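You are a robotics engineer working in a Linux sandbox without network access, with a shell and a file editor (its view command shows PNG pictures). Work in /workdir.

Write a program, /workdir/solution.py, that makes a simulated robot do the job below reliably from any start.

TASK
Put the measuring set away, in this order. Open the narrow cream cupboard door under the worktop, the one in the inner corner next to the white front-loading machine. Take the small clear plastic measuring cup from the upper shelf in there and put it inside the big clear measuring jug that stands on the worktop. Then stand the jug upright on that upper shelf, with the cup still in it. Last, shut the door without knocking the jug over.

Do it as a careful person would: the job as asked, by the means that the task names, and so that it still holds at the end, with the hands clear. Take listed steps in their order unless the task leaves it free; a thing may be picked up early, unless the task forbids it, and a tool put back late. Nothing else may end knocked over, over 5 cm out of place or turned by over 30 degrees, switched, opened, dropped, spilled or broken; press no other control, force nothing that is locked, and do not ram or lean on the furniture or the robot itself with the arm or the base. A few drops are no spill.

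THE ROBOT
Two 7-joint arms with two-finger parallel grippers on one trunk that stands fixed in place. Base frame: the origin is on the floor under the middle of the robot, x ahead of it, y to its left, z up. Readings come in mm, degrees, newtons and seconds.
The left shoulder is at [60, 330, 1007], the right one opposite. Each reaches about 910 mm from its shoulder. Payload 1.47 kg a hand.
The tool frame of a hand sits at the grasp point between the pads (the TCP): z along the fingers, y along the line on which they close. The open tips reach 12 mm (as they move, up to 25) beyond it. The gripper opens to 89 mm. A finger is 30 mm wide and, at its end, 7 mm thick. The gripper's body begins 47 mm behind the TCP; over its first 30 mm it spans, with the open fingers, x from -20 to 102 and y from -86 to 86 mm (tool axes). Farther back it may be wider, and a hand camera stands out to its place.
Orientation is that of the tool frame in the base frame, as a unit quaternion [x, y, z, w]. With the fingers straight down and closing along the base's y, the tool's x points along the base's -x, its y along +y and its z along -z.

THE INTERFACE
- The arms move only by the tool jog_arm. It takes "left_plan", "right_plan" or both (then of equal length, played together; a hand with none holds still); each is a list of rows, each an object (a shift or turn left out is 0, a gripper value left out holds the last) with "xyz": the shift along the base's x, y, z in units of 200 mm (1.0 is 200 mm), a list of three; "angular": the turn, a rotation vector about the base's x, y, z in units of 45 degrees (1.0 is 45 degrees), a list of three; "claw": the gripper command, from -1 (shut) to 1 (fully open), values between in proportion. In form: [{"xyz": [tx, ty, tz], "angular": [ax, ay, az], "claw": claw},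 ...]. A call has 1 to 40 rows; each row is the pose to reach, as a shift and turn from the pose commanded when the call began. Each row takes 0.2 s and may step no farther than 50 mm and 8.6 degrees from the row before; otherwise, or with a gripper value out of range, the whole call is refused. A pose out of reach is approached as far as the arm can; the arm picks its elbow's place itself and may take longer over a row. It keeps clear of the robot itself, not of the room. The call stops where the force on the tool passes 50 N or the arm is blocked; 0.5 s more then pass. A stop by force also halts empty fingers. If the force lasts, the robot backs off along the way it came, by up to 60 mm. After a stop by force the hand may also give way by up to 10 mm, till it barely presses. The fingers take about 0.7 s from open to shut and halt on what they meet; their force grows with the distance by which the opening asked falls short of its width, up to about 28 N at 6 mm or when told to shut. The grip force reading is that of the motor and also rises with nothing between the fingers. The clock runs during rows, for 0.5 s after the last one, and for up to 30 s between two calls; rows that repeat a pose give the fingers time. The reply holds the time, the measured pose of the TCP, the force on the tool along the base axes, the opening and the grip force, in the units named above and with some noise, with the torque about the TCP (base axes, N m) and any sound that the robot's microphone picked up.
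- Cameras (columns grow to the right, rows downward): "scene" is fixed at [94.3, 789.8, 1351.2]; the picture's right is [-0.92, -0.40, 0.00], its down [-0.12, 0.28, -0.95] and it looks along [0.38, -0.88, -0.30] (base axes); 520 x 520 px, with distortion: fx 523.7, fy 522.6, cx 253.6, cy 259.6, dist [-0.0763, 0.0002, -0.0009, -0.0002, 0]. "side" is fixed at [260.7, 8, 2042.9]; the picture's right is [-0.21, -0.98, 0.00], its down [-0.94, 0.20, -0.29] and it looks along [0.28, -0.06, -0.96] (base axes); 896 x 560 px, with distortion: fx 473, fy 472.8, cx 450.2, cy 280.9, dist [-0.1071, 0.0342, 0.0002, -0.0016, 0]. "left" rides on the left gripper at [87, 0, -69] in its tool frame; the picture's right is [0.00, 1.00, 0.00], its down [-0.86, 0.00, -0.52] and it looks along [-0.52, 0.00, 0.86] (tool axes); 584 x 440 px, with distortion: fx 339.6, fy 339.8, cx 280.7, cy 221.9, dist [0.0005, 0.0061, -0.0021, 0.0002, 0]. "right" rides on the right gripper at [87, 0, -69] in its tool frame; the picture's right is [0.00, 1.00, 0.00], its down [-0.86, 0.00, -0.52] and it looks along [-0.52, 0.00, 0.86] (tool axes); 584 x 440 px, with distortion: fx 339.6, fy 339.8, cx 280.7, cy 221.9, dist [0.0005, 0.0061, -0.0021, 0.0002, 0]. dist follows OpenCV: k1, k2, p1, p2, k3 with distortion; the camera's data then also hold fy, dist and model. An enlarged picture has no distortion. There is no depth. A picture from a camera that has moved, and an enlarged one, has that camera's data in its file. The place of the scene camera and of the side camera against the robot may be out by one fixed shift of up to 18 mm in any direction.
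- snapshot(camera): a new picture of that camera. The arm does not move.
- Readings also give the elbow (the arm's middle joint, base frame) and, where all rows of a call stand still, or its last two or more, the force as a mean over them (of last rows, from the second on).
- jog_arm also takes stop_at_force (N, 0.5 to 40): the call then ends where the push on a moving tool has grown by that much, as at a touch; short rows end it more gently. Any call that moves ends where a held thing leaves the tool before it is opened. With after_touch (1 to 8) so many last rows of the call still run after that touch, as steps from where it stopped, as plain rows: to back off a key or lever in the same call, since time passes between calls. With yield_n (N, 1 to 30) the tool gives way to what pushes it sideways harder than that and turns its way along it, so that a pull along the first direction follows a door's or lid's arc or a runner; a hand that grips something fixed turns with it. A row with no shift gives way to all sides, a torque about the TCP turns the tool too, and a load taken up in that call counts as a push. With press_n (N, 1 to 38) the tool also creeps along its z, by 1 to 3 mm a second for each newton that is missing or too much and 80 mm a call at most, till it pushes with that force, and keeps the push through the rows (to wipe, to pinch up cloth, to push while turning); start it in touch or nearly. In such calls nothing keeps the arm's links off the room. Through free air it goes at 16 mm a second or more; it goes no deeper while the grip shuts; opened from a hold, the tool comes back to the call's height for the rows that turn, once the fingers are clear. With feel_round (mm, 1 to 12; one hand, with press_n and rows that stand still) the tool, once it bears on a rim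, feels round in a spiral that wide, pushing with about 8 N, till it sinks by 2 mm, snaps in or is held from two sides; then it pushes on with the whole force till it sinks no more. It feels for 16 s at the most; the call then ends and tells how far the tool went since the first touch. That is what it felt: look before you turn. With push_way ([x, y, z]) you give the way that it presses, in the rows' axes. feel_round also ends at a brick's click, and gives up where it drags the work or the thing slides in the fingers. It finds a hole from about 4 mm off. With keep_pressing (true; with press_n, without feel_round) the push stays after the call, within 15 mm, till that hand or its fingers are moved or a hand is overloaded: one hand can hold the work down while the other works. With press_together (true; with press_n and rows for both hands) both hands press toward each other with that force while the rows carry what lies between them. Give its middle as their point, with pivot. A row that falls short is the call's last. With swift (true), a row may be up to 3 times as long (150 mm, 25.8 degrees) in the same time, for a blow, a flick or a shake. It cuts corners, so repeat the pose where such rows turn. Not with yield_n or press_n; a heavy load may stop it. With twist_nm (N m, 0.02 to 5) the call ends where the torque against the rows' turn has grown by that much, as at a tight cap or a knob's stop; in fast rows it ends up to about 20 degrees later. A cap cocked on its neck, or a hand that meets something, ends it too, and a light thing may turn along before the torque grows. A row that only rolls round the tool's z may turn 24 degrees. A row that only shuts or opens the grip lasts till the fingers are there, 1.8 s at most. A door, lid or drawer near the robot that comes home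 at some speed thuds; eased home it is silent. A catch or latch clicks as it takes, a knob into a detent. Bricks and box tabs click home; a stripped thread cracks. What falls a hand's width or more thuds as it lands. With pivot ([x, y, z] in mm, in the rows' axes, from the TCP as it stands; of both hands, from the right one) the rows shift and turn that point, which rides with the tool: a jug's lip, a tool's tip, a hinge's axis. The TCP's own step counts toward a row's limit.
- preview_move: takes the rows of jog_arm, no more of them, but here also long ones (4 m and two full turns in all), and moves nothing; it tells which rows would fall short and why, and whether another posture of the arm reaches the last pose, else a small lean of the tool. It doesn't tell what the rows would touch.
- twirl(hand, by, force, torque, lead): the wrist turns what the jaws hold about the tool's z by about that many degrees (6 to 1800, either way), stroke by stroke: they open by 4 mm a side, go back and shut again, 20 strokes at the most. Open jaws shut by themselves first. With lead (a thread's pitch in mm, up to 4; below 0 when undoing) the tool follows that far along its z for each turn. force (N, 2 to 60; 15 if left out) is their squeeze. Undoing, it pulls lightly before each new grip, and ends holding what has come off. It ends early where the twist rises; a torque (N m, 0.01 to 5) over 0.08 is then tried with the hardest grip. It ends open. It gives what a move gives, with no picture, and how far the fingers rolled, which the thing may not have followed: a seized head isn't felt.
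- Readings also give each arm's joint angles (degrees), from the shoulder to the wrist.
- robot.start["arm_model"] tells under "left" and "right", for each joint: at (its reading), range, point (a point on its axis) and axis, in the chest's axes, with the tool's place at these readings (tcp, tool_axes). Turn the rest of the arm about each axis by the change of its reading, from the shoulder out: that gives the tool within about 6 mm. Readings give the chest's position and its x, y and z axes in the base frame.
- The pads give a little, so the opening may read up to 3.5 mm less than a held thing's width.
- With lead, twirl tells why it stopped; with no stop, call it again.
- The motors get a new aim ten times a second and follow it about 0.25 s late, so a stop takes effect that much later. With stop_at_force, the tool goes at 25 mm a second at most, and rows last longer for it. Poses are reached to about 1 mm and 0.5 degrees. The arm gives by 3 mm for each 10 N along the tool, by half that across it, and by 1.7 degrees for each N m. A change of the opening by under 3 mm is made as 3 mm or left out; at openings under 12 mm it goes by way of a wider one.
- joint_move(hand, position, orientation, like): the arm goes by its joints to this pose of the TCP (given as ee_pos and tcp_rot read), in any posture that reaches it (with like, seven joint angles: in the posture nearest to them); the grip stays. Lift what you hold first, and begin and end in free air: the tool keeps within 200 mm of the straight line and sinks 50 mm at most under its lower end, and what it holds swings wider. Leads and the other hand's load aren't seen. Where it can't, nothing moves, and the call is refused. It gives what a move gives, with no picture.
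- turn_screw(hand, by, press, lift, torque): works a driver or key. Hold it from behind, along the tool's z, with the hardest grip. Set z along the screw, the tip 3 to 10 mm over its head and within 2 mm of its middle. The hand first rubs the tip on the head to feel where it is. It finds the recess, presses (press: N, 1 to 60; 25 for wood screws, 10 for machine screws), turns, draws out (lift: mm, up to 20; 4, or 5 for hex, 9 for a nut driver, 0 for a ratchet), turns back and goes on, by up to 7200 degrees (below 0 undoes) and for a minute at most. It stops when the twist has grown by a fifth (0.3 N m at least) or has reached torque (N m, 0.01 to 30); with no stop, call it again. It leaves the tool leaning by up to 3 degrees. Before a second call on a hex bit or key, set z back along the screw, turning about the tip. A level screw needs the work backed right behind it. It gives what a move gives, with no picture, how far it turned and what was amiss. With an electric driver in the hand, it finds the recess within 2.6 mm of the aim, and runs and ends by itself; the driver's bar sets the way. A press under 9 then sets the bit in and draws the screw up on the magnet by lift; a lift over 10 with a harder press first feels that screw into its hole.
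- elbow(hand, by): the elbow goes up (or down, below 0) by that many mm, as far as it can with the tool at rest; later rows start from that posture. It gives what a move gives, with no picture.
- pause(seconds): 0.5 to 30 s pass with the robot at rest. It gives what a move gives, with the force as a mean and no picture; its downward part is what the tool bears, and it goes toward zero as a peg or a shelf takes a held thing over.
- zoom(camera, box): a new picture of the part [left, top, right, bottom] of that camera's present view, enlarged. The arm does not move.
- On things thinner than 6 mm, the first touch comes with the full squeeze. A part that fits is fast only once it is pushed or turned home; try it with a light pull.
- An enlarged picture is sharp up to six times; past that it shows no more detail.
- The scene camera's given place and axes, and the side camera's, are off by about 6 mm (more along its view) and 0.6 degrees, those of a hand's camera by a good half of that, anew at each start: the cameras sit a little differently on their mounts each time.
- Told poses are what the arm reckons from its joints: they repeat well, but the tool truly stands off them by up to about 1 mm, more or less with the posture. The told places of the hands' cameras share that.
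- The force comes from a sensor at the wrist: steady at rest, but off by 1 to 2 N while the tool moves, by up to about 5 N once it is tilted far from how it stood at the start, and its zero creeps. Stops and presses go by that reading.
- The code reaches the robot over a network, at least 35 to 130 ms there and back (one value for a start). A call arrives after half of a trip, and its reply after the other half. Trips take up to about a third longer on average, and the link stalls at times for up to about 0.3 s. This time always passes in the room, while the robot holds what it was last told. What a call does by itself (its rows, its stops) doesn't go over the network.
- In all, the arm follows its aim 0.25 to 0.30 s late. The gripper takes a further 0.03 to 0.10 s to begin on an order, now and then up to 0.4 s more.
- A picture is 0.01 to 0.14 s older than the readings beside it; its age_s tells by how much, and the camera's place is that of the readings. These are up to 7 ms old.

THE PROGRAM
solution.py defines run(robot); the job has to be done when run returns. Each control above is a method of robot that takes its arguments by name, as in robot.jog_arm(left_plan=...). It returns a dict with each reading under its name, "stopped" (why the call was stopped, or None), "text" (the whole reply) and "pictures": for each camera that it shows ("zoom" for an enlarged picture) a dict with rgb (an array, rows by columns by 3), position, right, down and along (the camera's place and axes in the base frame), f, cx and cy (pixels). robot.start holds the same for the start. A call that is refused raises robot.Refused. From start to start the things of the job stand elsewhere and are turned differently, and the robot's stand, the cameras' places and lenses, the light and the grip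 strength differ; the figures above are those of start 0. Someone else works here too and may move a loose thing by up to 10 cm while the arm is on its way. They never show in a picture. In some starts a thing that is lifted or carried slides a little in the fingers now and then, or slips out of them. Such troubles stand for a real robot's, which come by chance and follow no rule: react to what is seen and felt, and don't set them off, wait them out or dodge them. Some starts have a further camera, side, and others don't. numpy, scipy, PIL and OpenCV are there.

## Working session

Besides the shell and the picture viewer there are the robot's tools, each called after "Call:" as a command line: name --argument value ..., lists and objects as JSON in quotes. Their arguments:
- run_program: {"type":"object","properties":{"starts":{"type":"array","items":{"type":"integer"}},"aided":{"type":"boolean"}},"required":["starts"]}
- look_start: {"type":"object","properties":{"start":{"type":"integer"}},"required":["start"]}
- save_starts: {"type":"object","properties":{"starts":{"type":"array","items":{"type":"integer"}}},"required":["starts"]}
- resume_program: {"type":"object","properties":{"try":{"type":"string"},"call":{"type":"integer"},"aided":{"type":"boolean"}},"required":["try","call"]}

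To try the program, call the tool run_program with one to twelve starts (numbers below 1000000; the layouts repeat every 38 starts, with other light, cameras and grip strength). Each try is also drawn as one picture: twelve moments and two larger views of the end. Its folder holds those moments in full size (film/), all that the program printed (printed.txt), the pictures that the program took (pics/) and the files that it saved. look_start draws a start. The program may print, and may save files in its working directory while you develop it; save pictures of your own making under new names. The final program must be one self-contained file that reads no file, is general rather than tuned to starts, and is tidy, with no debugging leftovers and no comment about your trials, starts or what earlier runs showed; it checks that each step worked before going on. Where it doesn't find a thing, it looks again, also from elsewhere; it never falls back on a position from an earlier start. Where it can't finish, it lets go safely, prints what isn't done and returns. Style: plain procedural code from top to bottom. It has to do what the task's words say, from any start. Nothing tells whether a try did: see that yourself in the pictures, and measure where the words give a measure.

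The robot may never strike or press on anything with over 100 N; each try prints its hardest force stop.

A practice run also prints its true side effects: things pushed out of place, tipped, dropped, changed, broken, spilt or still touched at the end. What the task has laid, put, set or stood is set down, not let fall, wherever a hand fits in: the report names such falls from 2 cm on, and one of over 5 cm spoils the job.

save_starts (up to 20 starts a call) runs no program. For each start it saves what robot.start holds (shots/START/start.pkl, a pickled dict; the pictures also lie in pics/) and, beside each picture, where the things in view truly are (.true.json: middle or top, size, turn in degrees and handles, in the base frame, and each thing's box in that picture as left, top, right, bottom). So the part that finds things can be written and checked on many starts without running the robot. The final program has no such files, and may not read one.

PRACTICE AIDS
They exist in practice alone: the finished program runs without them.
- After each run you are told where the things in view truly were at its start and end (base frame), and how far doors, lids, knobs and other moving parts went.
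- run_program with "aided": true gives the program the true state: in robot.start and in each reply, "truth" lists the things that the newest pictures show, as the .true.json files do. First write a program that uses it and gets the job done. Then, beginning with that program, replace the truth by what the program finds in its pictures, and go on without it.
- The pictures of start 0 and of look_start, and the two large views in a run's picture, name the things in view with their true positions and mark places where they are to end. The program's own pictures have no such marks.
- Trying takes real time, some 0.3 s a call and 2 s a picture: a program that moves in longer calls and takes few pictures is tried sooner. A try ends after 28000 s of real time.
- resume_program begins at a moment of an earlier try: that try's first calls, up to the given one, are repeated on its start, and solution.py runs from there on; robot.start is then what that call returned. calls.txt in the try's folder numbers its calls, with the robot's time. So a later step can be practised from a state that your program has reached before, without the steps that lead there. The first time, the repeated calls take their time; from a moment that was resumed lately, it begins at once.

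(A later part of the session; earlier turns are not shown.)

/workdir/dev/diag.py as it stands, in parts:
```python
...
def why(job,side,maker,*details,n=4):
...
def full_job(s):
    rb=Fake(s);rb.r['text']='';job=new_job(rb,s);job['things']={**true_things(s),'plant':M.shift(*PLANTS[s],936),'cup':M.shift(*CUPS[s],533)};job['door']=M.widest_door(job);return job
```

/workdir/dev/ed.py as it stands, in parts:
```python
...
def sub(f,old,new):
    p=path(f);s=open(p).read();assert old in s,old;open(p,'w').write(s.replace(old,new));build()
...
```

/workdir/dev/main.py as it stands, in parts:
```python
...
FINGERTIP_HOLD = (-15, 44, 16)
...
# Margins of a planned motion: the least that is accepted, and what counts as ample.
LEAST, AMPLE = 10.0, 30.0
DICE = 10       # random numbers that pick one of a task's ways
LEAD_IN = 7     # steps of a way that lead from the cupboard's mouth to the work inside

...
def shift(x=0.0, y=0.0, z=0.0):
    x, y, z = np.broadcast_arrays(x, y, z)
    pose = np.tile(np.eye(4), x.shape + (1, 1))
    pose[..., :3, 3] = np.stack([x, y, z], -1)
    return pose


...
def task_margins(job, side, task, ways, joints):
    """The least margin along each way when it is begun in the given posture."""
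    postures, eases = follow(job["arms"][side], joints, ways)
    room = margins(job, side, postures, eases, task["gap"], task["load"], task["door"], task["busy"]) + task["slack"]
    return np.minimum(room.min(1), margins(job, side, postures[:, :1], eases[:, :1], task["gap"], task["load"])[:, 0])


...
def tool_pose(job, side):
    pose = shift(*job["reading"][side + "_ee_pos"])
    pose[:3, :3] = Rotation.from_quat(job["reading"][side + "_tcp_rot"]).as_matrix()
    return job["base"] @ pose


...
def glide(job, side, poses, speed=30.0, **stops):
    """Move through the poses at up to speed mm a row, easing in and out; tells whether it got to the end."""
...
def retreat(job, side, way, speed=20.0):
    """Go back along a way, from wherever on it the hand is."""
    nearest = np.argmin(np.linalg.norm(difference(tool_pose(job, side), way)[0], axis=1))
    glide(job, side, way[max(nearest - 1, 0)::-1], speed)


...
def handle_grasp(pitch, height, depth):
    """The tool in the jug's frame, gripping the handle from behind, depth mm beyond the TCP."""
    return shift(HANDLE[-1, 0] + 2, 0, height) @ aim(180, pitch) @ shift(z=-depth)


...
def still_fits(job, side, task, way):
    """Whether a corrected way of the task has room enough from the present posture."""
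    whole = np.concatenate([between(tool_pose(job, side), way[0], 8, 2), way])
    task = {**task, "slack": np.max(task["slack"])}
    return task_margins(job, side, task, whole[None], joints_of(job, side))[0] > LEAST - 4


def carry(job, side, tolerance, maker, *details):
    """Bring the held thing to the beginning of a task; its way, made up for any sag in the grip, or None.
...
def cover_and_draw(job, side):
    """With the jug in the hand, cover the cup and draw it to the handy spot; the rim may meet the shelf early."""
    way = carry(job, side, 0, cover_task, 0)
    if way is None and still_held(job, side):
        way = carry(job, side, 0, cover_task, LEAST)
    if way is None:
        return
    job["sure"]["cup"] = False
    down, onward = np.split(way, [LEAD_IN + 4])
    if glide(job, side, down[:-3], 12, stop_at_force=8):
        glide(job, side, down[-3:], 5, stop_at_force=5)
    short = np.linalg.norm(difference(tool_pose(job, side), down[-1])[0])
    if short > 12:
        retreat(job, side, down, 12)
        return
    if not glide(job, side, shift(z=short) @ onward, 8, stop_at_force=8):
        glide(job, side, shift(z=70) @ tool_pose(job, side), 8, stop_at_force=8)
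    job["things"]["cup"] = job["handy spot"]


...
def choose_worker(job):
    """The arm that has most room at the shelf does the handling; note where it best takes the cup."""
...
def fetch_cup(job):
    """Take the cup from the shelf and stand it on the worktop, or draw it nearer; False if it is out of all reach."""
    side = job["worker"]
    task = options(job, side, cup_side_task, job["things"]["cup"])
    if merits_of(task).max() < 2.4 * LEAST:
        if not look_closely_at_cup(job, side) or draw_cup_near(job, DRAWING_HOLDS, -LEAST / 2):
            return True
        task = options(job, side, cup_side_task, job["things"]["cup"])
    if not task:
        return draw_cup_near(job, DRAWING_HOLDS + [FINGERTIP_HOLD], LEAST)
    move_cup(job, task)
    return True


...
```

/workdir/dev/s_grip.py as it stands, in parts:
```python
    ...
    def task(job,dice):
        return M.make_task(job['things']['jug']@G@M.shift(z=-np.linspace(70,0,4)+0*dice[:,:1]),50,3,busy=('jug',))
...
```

```bash
cd /workdir/dev && cat > t47.py <<'EOF'
import os;os.environ['OMP_NUM_THREADS']='1'
from diag import *
import sys
np.set_printoptions(precision=0,suppress=True,linewidth=200)
for s in map(int,sys.argv[1:]):
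    job=full_job(s);job['random']=np.random.default_rng(s);job['sure']={};M.choose_worker(job)
    h=job['worker']
    print(s,'cup',job['things']['cup'][:3,3],'door',job['door'],'shoulders',job['arms']['right']['points'][0],job['arms']['left']['points'][0], 'n arm balls',len(M.ARM_BALLS))
    for hold in M.DRAWING_HOLDS+[M.FINGERTIP_HOLD]:
        why(job,h,M.cover_task,M.handle_grasp(*hold),0,n=1)
EOF
(timeout 560 python t47.py 32 2 > o1.txt 2>&1 &) ; timeout 560 python t47.py 9 19 > o2.txt 2>&1; sleep 8; cat o1.txt o2.txt
```

```text
32 cup [ 281. -328.  533.] door 70.0 shoulders [-229. -717. 1007.] [-696. -251. 1007.] n arm balls 36
right 19 room=19@12 trunk=48@18 other=129@0 self1=289@20 self2=174@0 limit=34@10 ease=77@10 ball 44 p [210.0, -279.0, 663.0] z [0.99, -0.15, 0.06] [65, 103, -57, 85, -39, 44, -32]
right 1 room=3@6 trunk=1@18 other=111@0 self1=226@20 self2=129@10 limit=2@18 ease=34@10 ball 39 p [210.0, -289.0, 671.0] z [0.98, 0.0, -0.18] [-129, -108, 130, 60, 136, -43, 146]
right -30 room=-104@8 trunk=24@18 other=141@1 self1=199@20 self2=129@0 limit=9@17 ease=-378@1 ball 36 p [188.0, -280.0, 651.0] z [0.97, -0.1, -0.22] [-110, -86, 124, 105, -68, 20, -22]
right -30 room=-89@8 trunk=133@17 other=307@0 self1=232@0 self2=-8@0 limit=-61@0 ease=-639@10 ball 36 p [189.0, -283.0, 672.0] z [0.91, -0.06, -0.41] [-8, 28, 14, 92, 52, -64, 136]
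2 cup [ 296. -218.  533.] door 70.0 shoulders [-429. -817. 1007.] [-896. -350. 1007.] n arm balls 36
right -69 room=-562@7 trunk=-81@4 other=341@18 self1=337@15 self2=79@17 limit=-157@14 ease=-567@17 ball 51 p [211.0, -256.0, 665.0] z [0.91, 0.41, 0.04] [-4, 95, 10, 45, 195, 54, -20]
right -18 room=-18@10 trunk=104@10 other=529@20 self1=286@20 self2=132@20 limit=5@10 ease=-1@10 ball 31 p [175.0, -260.0, 654.0] z [0.94, 0.33, -0.05] [-13, 110, 61, 33, 169, 53, -50]
right 4 room=4@10 trunk=153@10 other=388@0 self1=317@0 self2=126@20 limit=37@7 ease=6@10 ball 31 p [160.0, -257.0, 639.0] z [0.95, 0.27, -0.14] [-4, 101, 29, 35, -153, 52, -44]
right 21 room=21@10 trunk=156@10 other=419@0 self1=293@0 self2=128@20 limit=33@0 ease=22@10 ball 29 p [147.0, -249.0, 647.0] z [0.94, 0.2, -0.26] [-9, 99, 44, 41, -153, 56, -56]
9 cup [ 349. -306.  533.] door 70.0 shoulders [-229. -916. 1007.] [-696. -450. 1007.] n arm balls 36
right -64 room=-64@9 trunk=146@10 other=185@0 self1=330@20 self2=162@20 limit=2@17 ease=-46@11 ball 30 p [253.0, -300.0, 666.0] z [0.98, 0.18, 0.03] [-157, -103, 168, 30, -105, 63, -39]
right -58 room=-58@10 trunk=158@0 other=149@0 self1=320@20 self2=177@7 limit=51@10 ease=9@10 ball 30 p [258.0, -292.0, 681.0] z [0.96, 0.07, -0.26] [-153, -95, 154, 35, -70, 49, -55]
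right -58 room=-58@10 trunk=173@0 other=187@0 self1=317@0 self2=157@20 limit=77@10 ease=19@10 ball 30 p [260.0, -292.0, 684.0] z [0.9, 0.05, -0.44] [13, 88, 12, 38, -96, 55, -63]
right -41 room=-41@7 trunk=129@20 other=159@20 self1=313@20 self2=170@0 limit=60@10 ease=31@10 ball 27 p [209.0, -293.0, 659.0] z [0.94, 0.05, -0.33] [40, 94, -42, 48, -45, 42, -57]
19 cup [ 388. -310.  533.] door 70.0 shoulders [-279. -816. 1007.] [-746. -350. 1007.] n arm balls 36
right -57 room=-57@7 trunk=143@0 other=330@0 self1=318@0 self2=82@0 limit=37@8 ease=19@9 ball 30 p [288.0, -295.0, 655.0] z [0.99, 0.09, 0.12] [1, 102, 23, 42, -150, 78, -37]
right -24 room=-24@10 trunk=155@2 other=194@0 self1=343@18 self2=166@20 limit=31@8 ease=6@10 ball 25 p [291.0, -281.0, 672.0] z [0.98, -0.09, -0.18] [-159, -99, 146, 35, -64, 50, -52]
right -8 room=-8@10 trunk=93@0 other=137@0 self1=283@0 self2=172@20 limit=15@10 ease=2@10 ball 30 p [267.0, -274.0, 659.0] z [0.95, -0.14, -0.28] [-149, -107, 113, 36, -13, 45, -67]
right 4 room=4@10 trunk=81@0 other=158@0 self1=337@0 self2=177@20 limit=7@8 ease=5@10 ball 30 p [251.0, -270.0, 657.0] z [0.93, -0.16, -0.32] [-146, -108, 108, 38, 0, 46, -73]
```

```bash
cd /workdir/dev && python - <<'EOF'
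from ed import *
sub('10','LEAST, AMPLE = 10.0, 30.0\n','LEAST, AMPLE = 10.0, 30.0\nSLACK = 3.0     # by how much the least margin may be cut where nothing else reaches the cup\n')
sub('70','task = {**task, "slack": np.max(task["slack"])}\n    return task_margins(job, side, task, whole[None]','return task_margins(job, side, {**task, "slack": 0}, whole[None]')
sub('70','way = carry(job, side, 0, cover_task, LEAST)','way = carry(job, side, 0, cover_task, SLACK)')
sub('70','DRAWING_HOLDS + [FINGERTIP_HOLD], LEAST)','DRAWING_HOLDS + [FINGERTIP_HOLD], SLACK)')
sub('70','''    if not glide(job, side, shift(z=short) @ onward, 8, stop_at_force=8):
        glide(job, side, shift(z=70) @ tool_pose(job, side), 8, stop_at_force=8)
''','''    if not (glide(job, side, shift(z=short) @ onward, 8, stop_at_force=8)
            or glide(job, side, shift(z=70) @ tool_pose(job, side), 8, stop_at_force=8)):
        retreat(job, side, way, 8)
''')
EOF
python lint.py; awk 'length>120' main.py; diff /tmp/main_045.py main.py; cat src/40_see.py src/45_find.py src/48_things.py
```

```text
unused []
look_task unused {'job'} missing set() shadow set()
cup_side_task unused {'job'} missing set() shadow set()
shelf_task unused {'job'} missing set() shadow set()
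worked unused set() missing {'refusal'} shadow set()
1777 lines 0 big gaps
56a57
> DRAWING_HEIGHT = 8.0    # of the jug's rim over the shelf: a cup that is pushed low down slides and doesn't topple
97a99
> SLACK = 3.0     # by how much the least margin may be cut where nothing else reaches the cup
1307c1309
<         dice, (-30, 50), (-30, 55), (28, 45) if wedging else (-25, 20), (-5, 25), (0, play), (18, 50))
---
>         dice, (-30, 50), (-30, 55), (28, 45) if wedging else (-35, 20), (0, 25), (0, play), (18, 50))
1310c1312
<     height = np.array([CUP_HEIGHT, 48, 26] + [16] * 9 + [52, CUP_HEIGHT])
---
>     height = np.array([CUP_HEIGHT, 48, 26] + [DRAWING_HEIGHT] * 9 + [52, CUP_HEIGHT])
1314c1316
<         tilt = np.where((16 < height) & (height < 50), high_tilt, low_tilt)
---
>         tilt = np.where((DRAWING_HEIGHT < height) & (height < 50), high_tilt, low_tilt)
1318,1319c1320,1321
<         tilt = low_tilt + (high_tilt - low_tilt) * np.minimum(height - 16, 76) / 76
<         ahead = JUG_RIM - (short + np.maximum(90 - height, 0) ** 2 / 550) * (part == 0)
---
>         tilt = low_tilt + (high_tilt - low_tilt) * np.interp(height, (DRAWING_HEIGHT, 92), (0, 1))
>         ahead = JUG_RIM - (short + np.maximum(90 - height, 0) ** 2 / 450) * (part == 0)
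1410,1411c1412
<     task = {**task, "slack": np.max(task["slack"])}
<     return task_margins(job, side, task, whole[None], joints_of(job, side))[0] > LEAST - 4
---
>     return task_margins(job, side, {**task, "slack": 0}, whole[None], joints_of(job, side))[0] > LEAST - 4
1502c1503
<     """With the jug in the hand, cover the cup and draw it to the handy spot."""
---
>     """With the jug in the hand, cover the cup and draw it to the handy spot; the rim may meet the shelf early."""
1505c1506
<         way = carry(job, side, 0, cover_task, LEAST)
---
>         way = carry(job, side, 0, cover_task, SLACK)
1509,1515c1510,1520
<     if (glide(job, side, way[:LEAD_IN + 1], 12, stop_at_force=8)
<             and glide(job, side, way[LEAD_IN + 1:LEAD_IN + 4], 5, stop_at_force=5)):
<         if not glide(job, side, way[LEAD_IN + 4:], 8, stop_at_force=8):
<             glide(job, side, shift(z=70) @ tool_pose(job, side), 8, stop_at_force=8)
<         job["things"]["cup"] = job["handy spot"]
<     else:
<         retreat(job, side, way[:LEAD_IN + 4], 12)
---
>     down, onward = np.split(way, [LEAD_IN + 4])
>     if glide(job, side, down[:-3], 12, stop_at_force=8):
>         glide(job, side, down[-3:], 5, stop_at_force=5)
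>     short = np.linalg.norm(difference(tool_pose(job, side), down[-1])[0])
>     if short > 12:
>         retreat(job, side, down, 12)
>         return
>     if not (glide(job, side, shift(z=short) @ onward, 8, stop_at_force=8)
>             or glide(job, side, shift(z=70) @ tool_pose(job, side), 8, stop_at_force=8)):
>         retreat(job, side, way, 8)
>     job["things"]["cup"] = job["handy spot"]
1665c1670
<         return draw_cup_near(job, DRAWING_HOLDS + [FINGERTIP_HOLD], LEAST)
---
>         return draw_cup_near(job, DRAWING_HOLDS + [FINGERTIP_HOLD], SLACK)
# ---------------------------------------------------------------- pictures

def as_view(job, side, picture):
    """A hand's picture without distortion, with its lens matrix and the camera's pose in the room."""
    lens = np.array([[picture["f"], 0, picture["cx"]], [0, picture.get("fy", picture["f"]), picture["cy"]], [0, 0, 1]])
    rgb = np.ascontiguousarray(picture["rgb"])
    if picture.get("dist") is not None:
        maps = cv2.initUndistortRectifyMap(lens, np.array(picture["dist"]), None, lens, rgb.shape[1::-1], cv2.CV_32FC1)
        rgb = cv2.remap(rgb, *maps, cv2.INTER_CUBIC, borderMode=cv2.BORDER_REPLICATE)
    pose = tool_pose(job, side) @ job["cameras"][side]
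    axes = Rotation.from_matrix(np.transpose([picture[k] for k in ("right", "down", "along")]))
    pose[:3, :3] = job["base"][:3, :3] @ axes.as_matrix()
    return {"rgb": rgb, "lens": lens, "pose": pose, "unhidden": np.ones(rgb.shape[:2], np.uint8)}


def project(view, points):
    """Pixels of points of the room; those behind the camera land far outside."""
    seen = (np.asarray(points, float) - view["pose"][:3, 3]) @ view["pose"][:3, :3] @ view["lens"].T
    return np.where(seen[..., 2:] > 5, seen[..., :2] / np.maximum(seen[..., 2:], 5), -1e4)


def hand_view(job, side, picture):
    """The view of a hand's camera, in which the fingers are marked as hiding things."""
    view, tool, gap = as_view(job, side, picture), tool_pose(job, side), gap_of(job, side)
    for sign in (1, -1):
        for sections in zip(FINGER_SECTIONS, FINGER_SECTIONS[1:]):
            corners = [(x, sign * (gap / 2 + y), tip_reach(gap) - back)
                       for back, *ys in sections for y in ys for x in (-15, 15)]
            pixels = project(view, apply(tool, np.array(corners))).astype(np.int32)
            cv2.fillConvexPoly(view["unhidden"], cv2.convexHull(pixels), 0)
    view["unhidden"] = cv2.erode(view["unhidden"], np.ones((9, 9)))
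    return view


def snapshot(job, side):
    return hand_view(job, side, job["robot"].snapshot(camera=side)["pictures"][side])


def zoom_on(job, side, view, centre, radius):
    """An enlarged picture of a ball of the room in the hand's present view; None if it can't be enlarged."""
    middle, size = project(view, centre), np.array(view["rgb"].shape[1::-1])
    part = radius * view["lens"][0, 0] / ((centre - view["pose"][:3, 3]) @ view["pose"][:3, 2]) / size[1]
    if (middle < 0).any() or (middle > size).any() or part > 0.33:
        return None
    half = size * max(part, 1 / 12)
    middle = np.clip(middle, half, size - half)
    box = np.concatenate([middle - half, middle + half]).round().astype(int).tolist()
    return hand_view(job, side, job["robot"].zoom(camera=side, box=box)["pictures"]["zoom"])


def look_task(job, dice, target, distances, yaws, pitches, rolls=(-180, 180)):
    """Point the hand's camera at the target; the middles of the ranges are liked best."""
    distance, yaw, pitch, roll, aside, over = spread(dice, distances, yaws, pitches, rolls, (-8, 8), (0, 8))
    camera = (shift(*target) @ aim(yaw, pitch, roll + 90) @ shift(z=-distance) @ spin("y", aside) @ spin("x", -over))
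    return make_task(camera @ np.linalg.inv(CAMERA), WIDE_OPEN, liking=-20 * ((dice[:, :3] - 0.5) ** 2).sum(1))


def sample(image, pixels):
    """The image's values at these pixels, zero outside of it."""
    flat = np.reshape(pixels, (-1, 2)).astype(np.float32)
    padded = np.resize(flat, (len(flat) // 1000 + 1, 1000, 2))
    values = cv2.remap(image, padded, None, cv2.INTER_LINEAR).reshape(-1, *image.shape[2:])
    return values[:len(flat)].reshape(*np.shape(pixels)[:-1], *image.shape[2:])


# ---------------------------------------------------------------- fitting shapes to pictures

def edges_of(lines):
    """Short edges along the inner ones of lines that lie side by side on a surface, where it bends or ends.

    Each has its two ends and the normals of the two faces that meet in it; a repeated line is a border.
    """
    lines = np.array(np.broadcast_arrays(*lines), float)
    a, b = lines[1:-1, :-1], lines[1:-1, 1:]
    faces = np.array([np.cross(b - a, beside[:, :-1] - a) for beside in (lines[:-2], lines[2:])])
    faces /= np.linalg.norm(faces, axis=-1, keepdims=True) + 1e-9
    return np.stack([a, b, *faces], 2)[np.linalg.norm(faces.sum(0), axis=-1) > 0.05].astype(np.float32)


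def dotted(corners, step):
    corners = np.array(corners, float)
    return np.vstack([np.linspace(a, b, 1 + int(np.linalg.norm(b - a) / step), endpoint=False)
                      for a, b in zip(corners, corners[1:])] + [corners[-1]])


def tube_edges(rings):
    """The edges of a surface through the rings, closed at the first one."""
    return np.vstack([edges_of([rings[0].mean(0), *rings, rings[-1]]),
                      edges_of([rings[:, -2], *rings.swapaxes(0, 1)])])


def shape_of(name, close_by=False):
    """The edges of the cup or the jug; from close by, the jug also shows its floor and both faces of its wall."""
    around = np.linspace(0, 360, 33)
    radii, heights = dotted(PROFILES[name], 20 if name == "jug" else 12).T[:, :, None]
    if name == "cup":
        return tube_edges((spin("z", around) @ shift(radii, 0, heights))[..., :3, 3])
    radii = radii + JUG_SPOUT * (heights / JUG_HEIGHT) ** 6 * np.exp(-((around - 180) / 18) ** 2)
    outer, inner = ((spin("z", around) @ shift(radii + more, 0, heights))[..., :3, 3] for more in (close_by, -3.5))
    x, z, wide, thick = dotted(HANDLE[::-1], 16).T[:, :, None]
    oval = np.linspace(0, 2 * np.pi, 11)
    sections = shift(x, 0, z) @ spin("y", heading_of([np.gradient(z, axis=0), np.gradient(x, axis=0)]))
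    edges = [tube_edges(outer), tube_edges((sections @ shift(thick * np.cos(oval), wide * np.sin(oval)))[..., :3, 3])]
    if close_by:
        floor = (spin("z", around) @ shift(47.5, 0, JUG_FLOOR - 1))[:, :3, 3]
        edges += [edges_of([inner[:, -2], *inner.swapaxes(0, 1)]), edges_of([floor.mean(0), floor, floor])]
    return np.vstack(edges)


def edge_maps(view, tint):
    """At several blurs, for each pixel: the slope of the tint, the lie of any edge, and whether it is unhidden."""
    logs = np.log(cv2.GaussianBlur(view["rgb"].astype(np.float32), (0, 0), 1.1) + 10)
    channels = logs @ np.array([tint, GREYER, (0.2, 0.3, 0.2)], np.float32).T
    slopes = cv2.Sobel(channels, -1, 1, 0) + 1j * cv2.Sobel(channels, -1, 0, 1)
    slopes /= 2.5 * np.median(np.abs(slopes), (0, 1)) + 1e-3
    rising, lie = slopes[..., 0], (slopes[..., 1:] ** 2).sum(-1)
    rising, lie = (part / (1 + cv2.dilate(np.abs(part), np.ones((5, 5)))) for part in (rising, lie))
    maps = np.dstack([rising.real, rising.imag, lie.real, lie.imag, view["unhidden"]]) * view["unhidden"][..., None]
    return [cv2.GaussianBlur(maps.astype(np.float32), (0, 0), blur) for blur in BLURS]


def agreement(view, maps, edges, poses):
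    """For each pose of a shape, how many pixels of its outline agree with the picture, are in sight, and there are."""
    in_camera = (np.linalg.inv(view["pose"]) @ poses).astype(np.float32)
    eyes = np.linalg.inv(in_camera)[:, :3, 3]
    solid = sum(np.sign(eyes @ edges[:, face].T - (edges[:, 0] * edges[:, face]).sum(1)) for face in (2, 3))
    which, edge = np.nonzero(solid)
    to_pixels = view["lens"].astype(np.float32) @ in_camera[:, :3]
    ends = [((to_pixels[:, :, :3] @ edges[:, end].T)[which, :, edge] + to_pixels[which, :, 3]).T for end in (0, 1)]
    ahead = np.minimum(ends[0][2], ends[1][2]) > 40
    a, b = (np.where(ahead, (x + 1j * y) / np.maximum(depth, 40), -9) for x, y, depth in ends)
    length, middle = np.abs(b - a) + 1e-6, (a + b) / 2
    inward = -1j * (b - a) / length * np.sign(solid[which, edge])
    seen = sample(maps, np.transpose([middle.real, middle.imag]).clip(-9, 9999)).T * length
    agreed = ((seen[0] - 1j * seen[1]) * inward + (seen[2] - 1j * seen[3]) * inward ** 2).real
    return np.array([np.bincount(which, part, len(poses)) for part in (agreed, seen[4], length)])


def varied_best(dice, merit, count, radius):
    """The best of the dice; one counts for less with every better one near it."""
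    order = np.argsort(-merit)[:800]
    crowd = np.tril(spatial.distance.cdist(dice[order], dice[order]) < radius).sum(1)
    return order[np.argsort(-merit[order] * crowd ** -0.3, kind="stable")[:count]]


def best_fit(job, views, tint, edges, poses_of, ranges):
    """Search the ranges, their middles most, for the numbers whose pose lays a shape best on the pictures.

    Gives that pose, how well its outline agrees with the pictures, and what share of it is in sight.
    """
    random, maps = job["random"], [edge_maps(view, tint) for view in views]
    dice = 0.5 + random.uniform(-0.5, 0.5, (8000, 1, len(ranges))) * random.uniform(0, 5, (8000, 1, 1)).clip(0, 1)
    for level, blur in enumerate(BLURS):
        for _ in range(8):
            poses = poses_of(*spread(dice.reshape(-1, len(ranges)), *ranges))[:, 0]
            agreed, in_sight, whole = sum(agreement(view, its[level], edges, poses) for view, its in zip(views, maps))
            likely = 1 + 0.15 * np.exp(-35 * ((dice - 0.5) ** 2).sum(2))
            merit = likely * (agreed / (in_sight + 30) ** 0.25 / (whole + 30) ** 0.25).reshape(likely.shape)
            best = dice[np.arange(len(dice)), merit.argmax(1)]
            best = best[varied_best(best, merit.max(1), 96 >> level, blur / 50)]
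            best[-1] = 0.5
            size = len(best), 8 << level
            steps = random.normal(size=(*size, len(ranges))) * blur * 10 ** random.uniform(-3.2, -1.4, (*size, 1))
            steps += random.uniform(-0.6, 0.6, steps.shape) * (random.random(steps.shape) < 0.06)
            steps += (random.choice(best, size) - best[:, None]) * random.uniform(-2, 0.6, (*size, 1)).clip(0)
            steps[:, 0] = 0
            dice = 1 - np.abs(1 - np.abs(best[:, None] + steps))
    best = np.argmax(merit)
    return poses[best], agreed[best] / (in_sight[best] + 30), in_sight[best] / whole[best]


# ---------------------------------------------------------------- finding things

def calibrate_camera(job, side):
    """Find how a hand's camera sits on its mount, by where it sees the open fingers."""
    outline = dotted(FINGER_OUTLINE, 2) + [0, gap_of(job, side) / 2, 0]
    edges = np.vstack([edges_of([line.mean(0), line, line]) for line in (outline, outline * [1, -1, 1])])
    view, tool = as_view(job, side, job["start"]["pictures"][side]), tool_pose(job, side)
    seen, quality, _ = best_fit(job, [view], DARKER, edges, lambda *off: tool @ shift(*off), [(-16, 16)] * 3)
    if quality > 0.5:
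        job["cameras"][side] = np.linalg.inv(seen) @ view["pose"]


def fit_room(job, views):
    """Find the room frame by the two edges of the worktop that meet in the inner corner; tells whether both show."""
    line = dotted([(0, -800, 0), (0, 0, 0), (-600, 0, 0)], 20) + [*WORKTOP_CORNER, 0]
    edges = edges_of([line + [inward, inward, z] for inward, z in
                      ((50, WORKTOP), (0, WORKTOP), (0, WORKTOP_UNDERSIDE), (50, WORKTOP_UNDERSIDE))])
    room, quality, _ = best_fit(job, views, YELLOWER, edges, lambda x, y, turn: shift(x, y) @ spin("z", turn),
                                [(300, 1300), (-800, 800), (-120, 60)])
    marks = apply(room, np.array([(0, -150, 0), (-150, 0, 0)]) + [*WORKTOP_CORNER, WORKTOP])
    found = quality > 0.8 and sum(sample(view["unhidden"], project(view, marks)) for view in views).all()
    if found:
        set_room(job, room)
    return found


def find_room(job):
    """Find the corner with the hands' cameras; if need be, from higher up and turned to either side."""
    for side in SIDES:
        calibrate_camera(job, side)
    if fit_room(job, [hand_view(job, side, job["start"]["pictures"][side]) for side in SIDES]):
        return True
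    for turn in (20, -40, 60):
        for side in SIDES:
            glide(job, side, shift(z=15) @ tool_pose(job, side) @ spin("z", turn))
        if fit_room(job, [snapshot(job, side) for side in SIDES]):
            return True
    return False


def refine_room(job, side):
    """Correct the room frame, across the line of sight, by the dark gap beside the shut door seen from close by."""
    line = dotted([(0, -DOOR_WIDTH - 1.5, DOOR_TOP - 30), (0, -DOOR_WIDTH - 1.5, DOOR_TOP - 160)], 8)
    edges, view = edges_of([line + [0, aside, 0] for aside in (1.2, 1.2, -1.2, -1.2)]), snapshot(job, side)
    x, y = spin("z", heading_of(line[0] - view["pose"][:3, 3]))[:2, 1]
    off, quality, _ = best_fit(job, [view], DARKER, edges, lambda by: shift(by * x, by * y), [(-16, 16)])
    if quality > 0.5:
        set_room(job, job["room"] @ off)


def find_plant(job, view):
    """Note where the pot plant stands, by the green of its leaves."""
    red, green, blue = cv2.blur(view["rgb"], (3, 3)).astype(float).transpose(2, 0, 1)
    leaves = ((green > red) & (green > 1.35 * blue + 5)).astype(np.float32) * view["unhidden"]
    places = shift(*np.mgrid[0:640:5, -900:300:5], WORKTOP + 165)[..., :3, 3]
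    cover = cv2.GaussianBlur(sample(leaves, project(view, places)), (0, 0), 10)
    if cover.max() > 0.2:
        job["things"]["plant"] = shift(*places.reshape(-1, 3)[cover.argmax(), :2], WORKTOP)


def in_cupboard(pose):
    return pose[2, 3] < WORKTOP_UNDERSIDE


def displacement(name, a, b):
    """How far any of a standing thing's posts lies apart between two poses."""
    feet = apply(np.array([a, b]), np.array(POSTS[name]) * [1, 0, 0])
    return np.linalg.norm(feet[0] - feet[1], axis=1).max()


def fit_standing(job, view, name, guess, leeway):
    """The cup or the jug, upright on the guess's level and within leeway (x, y) of it; and whether it clearly shows.

    A fainter outline will do where it confirms the thing's last place.
    """
    tint, enough = (GREYER, 0.37) if name == "jug" else (UNTINTED, 0.26) if in_cupboard(guess) else (YELLOWER, 0.46)
    ranges = [(-most, most) for most in leeway] + [(-190, 190)] * (name == "jug")
    pose, quality, share = best_fit(job, [view], tint, shape_of(name),
                                    lambda x, y, turn=0: shift(x, y) @ guess @ spin("z", turn), ranges)
    confirms = name in job["things"] and displacement(name, pose, job["things"][name]) < 25
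    return pose, quality * min(share / 0.7, 1) ** 0.5 > enough * (0.8 if confirms else 1)


def locate(job, side, name, guess=None, leeway=(125, 125)):
    """Look from here for the cup or the jug, near a guess or else near its last place; tells whether it was found."""
    view = snapshot(job, side)
    pose, found = fit_standing(job, view, name, job["things"][name] if guess is None else guess, leeway)
    height = POSTS[name][0][2]
    closer = zoom_on(job, side, view, pose[:3, 3] + [0, 0, height / 2], 0.9 * height)
    if closer:
        pose, found = fit_standing(job, closer, name, pose, (50, 50))
    if found:
        job["things"][name] = pose
    job["sure"][name] = found
    return found


def search(job, name, level, scatter):
    """Look over the whole worktop or shelf for a thing, from a place picked with some scatter."""
    middle, leeway, distances, yaws, pitches, rolls = LOOKOUTS[level]
    off = job["random"].uniform(-scatter, scatter, 4)
    side, _ = reach(job, look_task, (*(middle + off[:2] * leeway / 2), level + 50), distances,
                    yaws + 12 * off[2:3], pitches + 10 * off[3:], rolls)
    if side is None:
        return
    if level == WORKTOP and not scatter:
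        find_plant(job, snapshot(job, side))
    locate(job, side, name, shift(*middle, level), leeway)


def know(job, name):
    """Make sure of where the cup or the jug stands, searching first on the level where it was last."""
    low = in_cupboard(job["things"][name]) if name in job["things"] else name == "cup"
    likely, other = (SHELF, WORKTOP) if low else (WORKTOP, SHELF)
    for level, scatter in ((likely, 0), (likely, 0.6), (likely, 1), (other, 0), (likely, 1), (other, 1), (likely, 1)):
        if not job["sure"][name] and (level == WORKTOP or job["door"] > AJAR):
            search(job, name, level, scatter)
    return job["sure"][name]


def survey(job):
    """Find the room and the jug; until the jug is found, keep off the worktop."""
    job["unseen"] = [((-30, -800, WORKTOP), (600, 150, WORKTOP + 235))]
    found = find_room(job) and know(job, "jug")
    job["unseen"] = []
    return found


def cup_on_fingers(job, side):
    """Whether the cup hangs on the spread fingers, which their opening doesn't tell."""
    pads, from_pads = tool_pose(job, side) @ shift(z=10), shift(z=-10) @ np.linalg.inv(job["held"][1])
    _, quality, _ = best_fit(job, [snapshot(job, side)], YELLOWER, shape_of("cup"), lambda x, z, sag, skew:
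                             pads @ shift(x, 0, z) @ spin("y", sag) @ spin("x", skew) @ from_pads,
                             [(-8, 8), (-12, 12), (-15, 15), (-4, 4)])
    if quality < 0.62:
        lose_hold(job, side)
    return job["held"] is not None


def slippage(grasp, other):
    """How far the jug's foot or mouth lies apart between two grasps."""
    ends = apply(np.linalg.inv([grasp, other]), np.array([[0, 0, 0], [0, 0, JUG_HEIGHT]]))
    return np.linalg.norm(ends[0] - ends[1], axis=1).max()


def fit_grasp(job, views, before):
    """The grasp on the handle that lays the jug best on views in the tool frame, and how well it does."""
    pads = shift(z=10)
    (out, _, up), pitch = (before @ pads)[:3, 3], heading_of(-before[[0, 2], 2])
    pose, quality, _ = best_fit(
        job, views, GREYER, shape_of("jug", close_by=True), lambda x, y, z, sag, twist, skew: pads @ np.linalg.inv(
            shift((out + x).clip(70, 108), y, (up + z).clip(20, 140)) @ aim(180 + twist, pitch + sag, skew)),
        [(-25, 25), (-2.5, 2.5), (-95, 95), (-60, 60), (-5, 5), (-4, 4)])
    return np.linalg.inv(pose), quality


def view_from_tool(job, side):
    view = snapshot(job, side)
    return {**view, "pose": np.linalg.inv(tool_pose(job, side)) @ view["pose"]}


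def measure_grasp(job, side):
    """If the jug hangs by its handle, see how it sits in the fingers now, and note whether that shows clearly.

    Where it seems to have slid, the hand nods for two more views, in which only the background moves.
    """
    if job["held"] is None or job["held"][1][0, 3] < JUG_RIM or gap_of(job, side) < 1.5:
        return
    before, here, views = job["held"][1], tool_pose(job, side), [view_from_tool(job, side)]
    grasp, quality = fit_grasp(job, views, before)
    if slippage(grasp, before) > SLIP:
        for aside, down in ((2, 1), (-1, 2)):
            glide(job, side, here @ spin("x", aside) @ spin("y", down))
            views.append(view_from_tool(job, side))
        glide(job, side, here)
        grasp, quality = fit_grasp(job, views, before)
    if quality > 0.44:
        job["held"] = "jug", grasp
    job["sure"]["jug"] = quality > 0.44 or slippage(grasp, before) < SLIP
```

```bash
cd /workdir && cp dev/main.py solution.py && cp dev/main.py /tmp/main_055.py && rm -rf dev/src_055 && cp -r dev/src dev/src_055 && md5sum solution.py
```

```text
15951dcf1a433e870b03fd6f80c229f4  solution.py
```

Call:
run_program --starts '[174,175,176,177,178,179,180,181,182,183,184,185]' --aided false

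```text
start 174: the program ran to its end; ended at 346 s after 141 calls; force stops 0; side effects: none; picture: runs/058_start174/film.png
truly, at the start (base frame, mm): corner cupboard door middle [675.0, -261.0, 530.0], turned to 0.0 degrees (shut 0.0, open 72.0); measuring jug middle [610.0, -421.0, 1008.0], turned 144.0 degrees
truly, at the end (base frame, mm): corner cupboard door middle [675.0, -261.0, 530.0], turned to -0.0 degrees (shut 0.0, open 72.0); egg water measure middle [831.0, -406.0, 575.0], turned 26.0 degrees; measuring jug middle [816.0, -399.0, 605.0], turned 158.0 degrees; top corner cupboard shelf top [894.0, -479.0, 533.0], turned -135.0 degrees
truly, parts that move: corner cupboard door turns from 0 (shut) to 72 (open) degrees: 0 at the start, 0 to 69.4 on the way, -0 at the end; tumble dryer start button slides from 0 (shut) to 2 (open) mm: -0 at the start, -0 to -0 on the way, -0 at the end; tumble dryer power button slides from 0 (shut) to 2 (open) mm: -0 at the start, -0 to -0 on the way, -0 at the end; tumble dryer programme dial turns from 0 (shut) to 300 (open) degrees: -0 at the start, -0 to -0 on the way, -0 at the end; washing machine start button slides from 0 (shut) to 2 (open) mm: -0 at the start, -0 to -0 on the way, -0 at the end; tumble dryer door turns from 0 (shut) to 100 (open) degrees: 0 at the start, 0 to 0 on the way, 0 at the end; kettle switch turns from 0 (shut) to 14 (open) degrees: 0 at the start, 0 to 0 on the way, 0 at the end

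start 175: the program ran to its end; ended at 593 s after 231 calls; force stops 0; side effects: none; picture: runs/058_start175/film.png
truly, at the start (base frame, mm): corner cupboard door middle [675.0, -190.0, 530.0], turned to 0.0 degrees (shut 0.0, open 72.0); measuring jug middle [768.0, -206.0, 1008.0], turned -14.0 degrees
truly, at the end (base frame, mm): corner cupboard door middle [675.0, -190.0, 530.0], turned to -0.0 degrees (shut 0.0, open 72.0); egg water measure middle [805.0, -357.0, 575.0], turned -55.0 degrees; measuring jug middle [794.0, -341.0, 605.0], turned 137.0 degrees; top corner cupboard shelf top [894.0, -408.0, 533.0], turned -135.0 degrees
truly, parts that move: corner cupboard door turns from 0 (shut) to 72 (open) degrees: 0 at the start, 0 to 68.6 on the way, -0 at the end; tumble dryer programme dial turns from 0 (shut) to 300 (open) degrees: -0 at the start, -0 to -0 on the way, -0 at the end; tumble dryer power button slides from 0 (shut) to 2 (open) mm: -0 at the start, -0 to -0 on the way, -0 at the end; tumble dryer start button slides from 0 (shut) to 2 (open) mm: -0 at the start, -0 to -0 on the way, -0 at the end; tumble dryer door turns from 0 (shut) to 100 (open) degrees: 0 at the start, 0 to 0 on the way, 0 at the end; dishwasher door turns from 0 (shut) to 88 (open) degrees: -0 at the start, -0 to -0 on the way, -0 at the end

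start 176: the program ran to its end; ended at 436 s after 182 calls; force stops 0; side effects: none; picture: runs/058_start176/film.png
truly, at the start (base frame, mm): corner cupboard door middle [675.0, -120.0, 530.0], turned to 0.0 degrees (shut 0.0, open 72.0); measuring jug middle [715.0, -209.0, 1008.0], turned -89.0 degrees
truly, at the end (base frame, mm): corner cupboard door middle [675.0, -120.0, 530.0], turned to -0.0 degrees (shut 0.0, open 72.0); egg water measure middle [806.0, -246.0, 575.0], turned 53.0 degrees; measuring jug middle [789.0, -234.0, 605.0], turned 139.0 degrees; top corner cupboard shelf top [893.0, -338.0, 533.0], turned -135.0 degrees
truly, parts that move: corner cupboard door turns from 0 (shut) to 72 (open) degrees: 0 at the start, 0 to 69.8 on the way, -0 at the end; tumble dryer start button slides from 0 (shut) to 2 (open) mm: -0 at the start, -0 to -0 on the way, -0 at the end; tumble dryer power button slides from 0 (shut) to 2 (open) mm: -0 at the start, -0 to -0 on the way, -0 at the end; tumble dryer programme dial turns from 0 (shut) to 300 (open) degrees: -0 at the start, -0 to -0 on the way, -0 at the end; tumble dryer door turns from 0 (shut) to 100 (open) degrees: 0 at the start, 0 to 0 on the way, 0 at the end; dishwasher door turns from 0 (shut) to 88 (open) degrees: -0 at the start, -0 to -0 on the way, -0 at the end

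start 177: the program ran to its end; ended at 477 s after 190 calls; force stops 0; side effects: none; picture: runs/058_start177/film.png
truly, at the start (base frame, mm): corner cupboard door middle [604.0, -190.0, 530.0], turned to 0.0 degrees (shut 0.0, open 72.0); measuring jug middle [823.0, -220.0, 1008.0], turned 7.0 degrees
truly, at the end (base frame, mm): corner cupboard door middle [604.0, -190.0, 530.0], turned to -0.0 degrees (shut 0.0, open 72.0); egg water measure middle [717.0, -316.0, 575.0], turned -3.0 degrees; measuring jug middle [701.0, -306.0, 605.0], turned 137.0 degrees; top corner cupboard shelf top [823.0, -408.0, 533.0], turned -135.0 degrees
truly, parts that move: corner cupboard door turns from 0 (shut) to 72 (open) degrees: 0 at the start, 0 to 70.1 on the way, -0 at the end; tumble dryer start button slides from 0 (shut) to 2 (open) mm: -0 at the start, -0 to -0 on the way, -0 at the end; tumble dryer power button slides from 0 (shut) to 2 (open) mm: -0 at the start, -0 to -0 on the way, -0 at the end; tumble dryer programme dial turns from 0 (shut) to 300 (open) degrees: -0 at the start, -0 to -0 on the way, -0 at the end; tumble dryer door turns from 0 (shut) to 100 (open) degrees: 0 at the start, 0 to 0 on the way, 0 at the end

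start 178: the program ran to its end; ended at 658 s after 237 calls; force stops 0; side effects: none; picture: runs/058_start178/film.png
truly, at the start (base frame, mm): corner cupboard door middle [512.0, 343.0, 530.0], turned to 0.0 degrees (shut 0.0, open 72.0); measuring jug middle [670.0, 536.0, 1008.0], turned 170.0 degrees
truly, at the end (base frame, mm): corner cupboard door middle [512.0, 343.0, 530.0], turned to -0.0 degrees (shut 0.0, open 72.0); egg water measure middle [703.0, 389.0, 575.0], turned 84.0 degrees; measuring jug middle [688.0, 380.0, 605.0], turned -147.0 degrees; top corner cupboard shelf top [821.0, 343.0, 533.0], turned -90.0 degrees
truly, parts that move: corner cupboard door turns from 0 (shut) to 72 (open) degrees: 0 at the start, 0 to 59.5 on the way, -0 at the end; tumble dryer power button slides from 0 (shut) to 2 (open) mm: -0 at the start, -0 to -0 on the way, -0 at the end; tumble dryer start button slides from 0 (shut) to 2 (open) mm: -0 at the start, -0 to -0 on the way, -0 at the end; tumble dryer programme dial turns from 0 (shut) to 300 (open) degrees: -0 at the start, -0 to -0 on the way, -0 at the end; dishwasher door turns from 0 (shut) to 88 (open) degrees: -0 at the start, -0 to -0 on the way, -0 at the end; tumble dryer door turns from 0 (shut) to 100 (open) degrees: 0 at the start, 0 to 0 on the way, 0 at the end; kettle switch turns from 0 (shut) to 14 (open) degrees: 0 at the start, 0 to 0 on the way, 0 at the end

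start 179: the program ran to its end; ended at 727 s after 274 calls; force stops 0; side effects: none; picture: runs/058_start179/film.png
truly, at the start (base frame, mm): corner cupboard door middle [604.0, -120.0, 530.0], turned to 0.0 degrees (shut 0.0, open 72.0); measuring jug middle [802.0, -134.0, 1008.0], turned 5.0 degrees
truly, at the end (base frame, mm): corner cupboard door middle [604.0, -120.0, 530.0], turned to -0.0 degrees (shut 0.0, open 72.0); egg water measure middle [705.0, -209.0, 575.0], turned -37.0 degrees; measuring jug middle [716.0, -219.0, 605.0], turned 133.0 degrees; top corner cupboard shelf top [823.0, -337.0, 533.0], turned -135.0 degrees
truly, parts that move: corner cupboard door turns from 0 (shut) to 72 (open) degrees: 0 at the start, 0 to 70.1 on the way, -0 at the end; tumble dryer start button slides from 0 (shut) to 2 (open) mm: -0 at the start, -0 to -0 on the way, -0 at the end; tumble dryer power button slides from 0 (shut) to 2 (open) mm: -0 at the start, -0 to -0 on the way, -0 at the end; tumble dryer programme dial turns from 0 (shut) to 300 (open) degrees: -0 at the start, -0 to -0 on the way, -0 at the end; tumble dryer door turns from 0 (shut) to 100 (open) degrees: 0 at the start, 0 to 0 on the way, 0 at the end

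start 180: the program ran to its end; ended at 559 s after 230 calls; force stops 0; side effects: none; picture: runs/058_start180/film.png
truly, at the start (base frame, mm): corner cupboard door middle [675.0, -49.0, 530.0], turned to 0.0 degrees (shut 0.0, open 72.0); measuring jug middle [734.0, -178.0, 1008.0], turned 89.0 degrees
truly, at the end (base frame, mm): corner cupboard door middle [675.0, -49.0, 530.0], turned to -0.0 degrees (shut 0.0, open 72.0); egg water measure middle [791.0, -189.0, 575.0], turned 18.0 degrees; measuring jug middle [777.0, -181.0, 605.0], turned 146.0 degrees; top corner cupboard shelf top [893.0, -267.0, 533.0], turned -135.0 degrees
truly, parts that move: corner cupboard door turns from 0 (shut) to 72 (open) degrees: 0 at the start, 0 to 70 on the way, -0 at the end; dishwasher door turns from 0 (shut) to 88 (open) degrees: -0 at the start, -0 to -0 on the way, -0 at the end; tumble dryer start button slides from 0 (shut) to 2 (open) mm: -0 at the start, -0 to -0 on the way, -0 at the end; tumble dryer power button slides from 0 (shut) to 2 (open) mm: -0 at the start, -0 to -0 on the way, -0 at the end; tumble dryer programme dial turns from 0 (shut) to 300 (open) degrees: -0 at the start, -0 to -0 on the way, -0 at the end; washing machine start button slides from 0 (shut) to 2 (open) mm: -0 at the start, -0 to -0 on the way, -0 at the end; tumble dryer door turns from 0 (shut) to 100 (open) degrees: 0 at the start, 0 to 0 on the way, 0 at the end

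start 181: the program ran to its end; ended at 453 s after 198 calls; force stops 0; side effects: none; picture: runs/058_start181/film.png
truly, at the start (base frame, mm): corner cupboard door middle [640.0, -84.0, 530.0], turned to 0.0 degrees (shut 0.0, open 72.0); measuring jug middle [653.0, -185.0, 1008.0], turned -62.0 degrees
truly, at the end (base frame, mm): corner cupboard door middle [640.0, -84.0, 530.0], turned to -0.0 degrees (shut 0.0, open 72.0); egg water measure middle [732.0, -229.0, 575.0], turned 51.0 degrees; measuring jug middle [718.0, -217.0, 605.0], turned 139.0 degrees; top corner cupboard shelf top [858.0, -302.0, 533.0], turned -135.0 degrees
truly, parts that move: corner cupboard door turns from 0 (shut) to 72 (open) degrees: 0 at the start, 0 to 69.5 on the way, -0 at the end; tumble dryer programme dial turns from 0 (shut) to 300 (open) degrees: -0 at the start, -0 to -0 on the way, -0 at the end; tumble dryer power button slides from 0 (shut) to 2 (open) mm: -0 at the start, -0 to -0 on the way, -0 at the end; tumble dryer start button slides from 0 (shut) to 2 (open) mm: -0 at the start, -0 to -0 on the way, -0 at the end; dishwasher door turns from 0 (shut) to 88 (open) degrees: -0 at the start, -0 to -0 on the way, -0 at the end; tumble dryer door turns from 0 (shut) to 100 (open) degrees: 0 at the start, 0 to 0 on the way, 0 at the end

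start 182: the program ran to its end; ended at 423 s after 170 calls; force stops 0; side effects: none; picture: runs/058_start182/film.png
truly, at the start (base frame, mm): corner cupboard door middle [675.0, -120.0, 530.0], turned to 0.0 degrees (shut 0.0, open 72.0); measuring jug middle [861.0, -412.0, 1008.0], turned -26.0 degrees
truly, at the end (base frame, mm): corner cupboard door middle [675.0, -120.0, 530.0], turned to -0.0 degrees (shut 0.0, open 72.0); egg water measure middle [796.0, -255.0, 575.0], turned -6.0 degrees; measuring jug middle [774.0, -258.0, 605.0], turned 142.0 degrees; top corner cupboard shelf top [893.0, -337.0, 533.0], turned -135.0 degrees
truly, parts that move: corner cupboard door turns from 0 (shut) to 72 (open) degrees: 0 at the start, 0 to 70.2 on the way, -0 at the end; tumble dryer start button slides from 0 (shut) to 2 (open) mm: -0 at the start, -0 to -0 on the way, -0 at the end; tumble dryer power button slides from 0 (shut) to 2 (open) mm: -0 at the start, -0 to -0 on the way, -0 at the end; tumble dryer programme dial turns from 0 (shut) to 300 (open) degrees: -0 at the start, -0 to -0 on the way, -0 at the end; tumble dryer door turns from 0 (shut) to 100 (open) degrees: 0 at the start, 0 to 0 on the way, 0 at the end; dishwasher door turns from 0 (shut) to 88 (open) degrees: -0 at the start, -0 to -0 on the way, -0 at the end

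start 183: the program ran to its end; ended at 583 s after 231 calls; force stops 0; side effects: none; picture: runs/058_start183/film.png
truly, at the start (base frame, mm): corner cupboard door middle [675.0, -120.0, 530.0], turned to 0.0 degrees (shut 0.0, open 72.0); measuring jug middle [708.0, -277.0, 1008.0], turned -52.0 degrees
truly, at the end (base frame, mm): corner cupboard door middle [675.0, -120.0, 530.0], turned to -0.0 degrees (shut 0.0, open 72.0); egg water measure middle [802.0, -247.0, 575.0], turned 147.0 degrees; measuring jug middle [786.0, -236.0, 605.0], turned 141.0 degrees; top corner cupboard shelf top [893.0, -337.0, 533.0], turned -135.0 degrees
truly, parts that move: corner cupboard door turns from 0 (shut) to 72 (open) degrees: 0 at the start, 0 to 69.5 on the way, -0 at the end; tumble dryer start button slides from 0 (shut) to 2 (open) mm: -0 at the start, -0 to -0 on the way, -0 at the end; tumble dryer power button slides from 0 (shut) to 2 (open) mm: -0 at the start, -0 to -0 on the way, -0 at the end; tumble dryer programme dial turns from 0 (shut) to 300 (open) degrees: -0 at the start, -0 to -0 on the way, -0 at the end; tumble dryer door turns from 0 (shut) to 100 (open) degrees: 0 at the start, 0 to 0 on the way, 0 at the end; dishwasher door turns from 0 (shut) to 88 (open) degrees: -0 at the start, -0 to -0 on the way, -0 at the end

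start 184: the program ran to its end; ended at 578 s after 225 calls; force stops 0; side effects: none; picture: runs/058_start184/film.png
truly, at the start (base frame, mm): corner cupboard door middle [604.0, -120.0, 530.0], turned to 0.0 degrees (shut 0.0, open 72.0); measuring jug middle [624.0, -352.0, 1008.0], turned 96.0 degrees
truly, at the end (base frame, mm): corner cupboard door middle [604.0, -120.0, 530.0], turned to -0.0 degrees (shut 0.0, open 72.0); egg water measure middle [749.0, -200.0, 575.0], turned -111.0 degrees; measuring jug middle [735.0, -189.0, 605.0], turned 140.0 degrees; top corner cupboard shelf top [823.0, -337.0, 533.0], turned -135.0 degrees
truly, parts that move: corner cupboard door turns from 0 (shut) to 72 (open) degrees: 0 at the start, 0 to 71 on the way, -0 at the end; tumble dryer start button slides from 0 (shut) to 2 (open) mm: -0 at the start, -0 to -0 on the way, -0 at the end; tumble dryer power button slides from 0 (shut) to 2 (open) mm: -0 at the start, -0 to -0 on the way, -0 at the end; tumble dryer programme dial turns from 0 (shut) to 300 (open) degrees: -0 at the start, -0 to -0 on the way, -0 at the end; tumble dryer door turns from 0 (shut) to 100 (open) degrees: 0 at the start, 0 to 0 on the way, 0 at the end; kettle switch turns from 0 (shut) to 14 (open) degrees: 0 at the start, 0 to 0 on the way, 0 at the end; kettle lid turns from 0 (shut) to 82 (open) degrees: -0 at the start, -0 to -0 on the way, -0 at the end; dishwasher door turns from 0 (shut) to 88 (open) degrees: -0 at the start, -0 to -0 on the way, -0 at the end

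start 185: the program ran to its end; ended at 409 s after 154 calls; force stops 0; side effects: none; picture: runs/058_start185/film.png
truly, at the start (base frame, mm): corner cupboard door middle [675.0, -49.0, 530.0], turned to 0.0 degrees (shut 0.0, open 72.0); measuring jug middle [760.0, -251.0, 1008.0], turned 21.0 degrees
truly, at the end (base frame, mm): corner cupboard door middle [675.0, -49.0, 530.0], turned to -0.0 degrees (shut 0.0, open 72.0); egg water measure middle [802.0, -156.0, 575.0], turned -53.0 degrees; measuring jug middle [787.0, -151.0, 605.0], turned 152.0 degrees; top corner cupboard shelf top [893.0, -267.0, 533.0], turned -135.0 degrees
truly, parts that move: corner cupboard door turns from 0 (shut) to 72 (open) degrees: 0 at the start, 0 to 70 on the way, -0 at the end; tumble dryer start button slides from 0 (shut) to 2 (open) mm: -0 at the start, -0 to -0 on the way, -0 at the end; tumble dryer power button slides from 0 (shut) to 2 (open) mm: -0 at the start, -0 to -0 on the way, -0 at the end; tumble dryer programme dial turns from 0 (shut) to 300 (open) degrees: -0 at the start, -0 to -0 on the way, -0 at the end; tumble dryer door turns from 0 (shut) to 100 (open) degrees: 0 at the start, 0 to 0 on the way, 0 at the end
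```

```bash
cd /workdir && md5sum solution.py /tmp/main_055.py && for d in runs/058_*; do echo "$d: $(wc -c < $d/printed.txt) bytes printed $(head -c 200 $d/printed.txt)"; done; ls runs | tail -3
```

```text
15951dcf1a433e870b03fd6f80c229f4  solution.py
15951dcf1a433e870b03fd6f80c229f4  /tmp/main_055.py
runs/058_start174: 0 bytes printed 
runs/058_start175: 0 bytes printed 
runs/058_start176: 0 bytes printed 
runs/058_start177: 0 bytes printed 
runs/058_start178: 0 bytes printed 
runs/058_start179: 0 bytes printed 
runs/058_start180: 0 bytes printed 
runs/058_start181: 0 bytes printed 
runs/058_start182: 0 bytes printed 
runs/058_start183: 0 bytes printed 
runs/058_start184: 0 bytes printed 
runs/058_start185: 0 bytes printed 
058_start183
058_start184
058_start185
```

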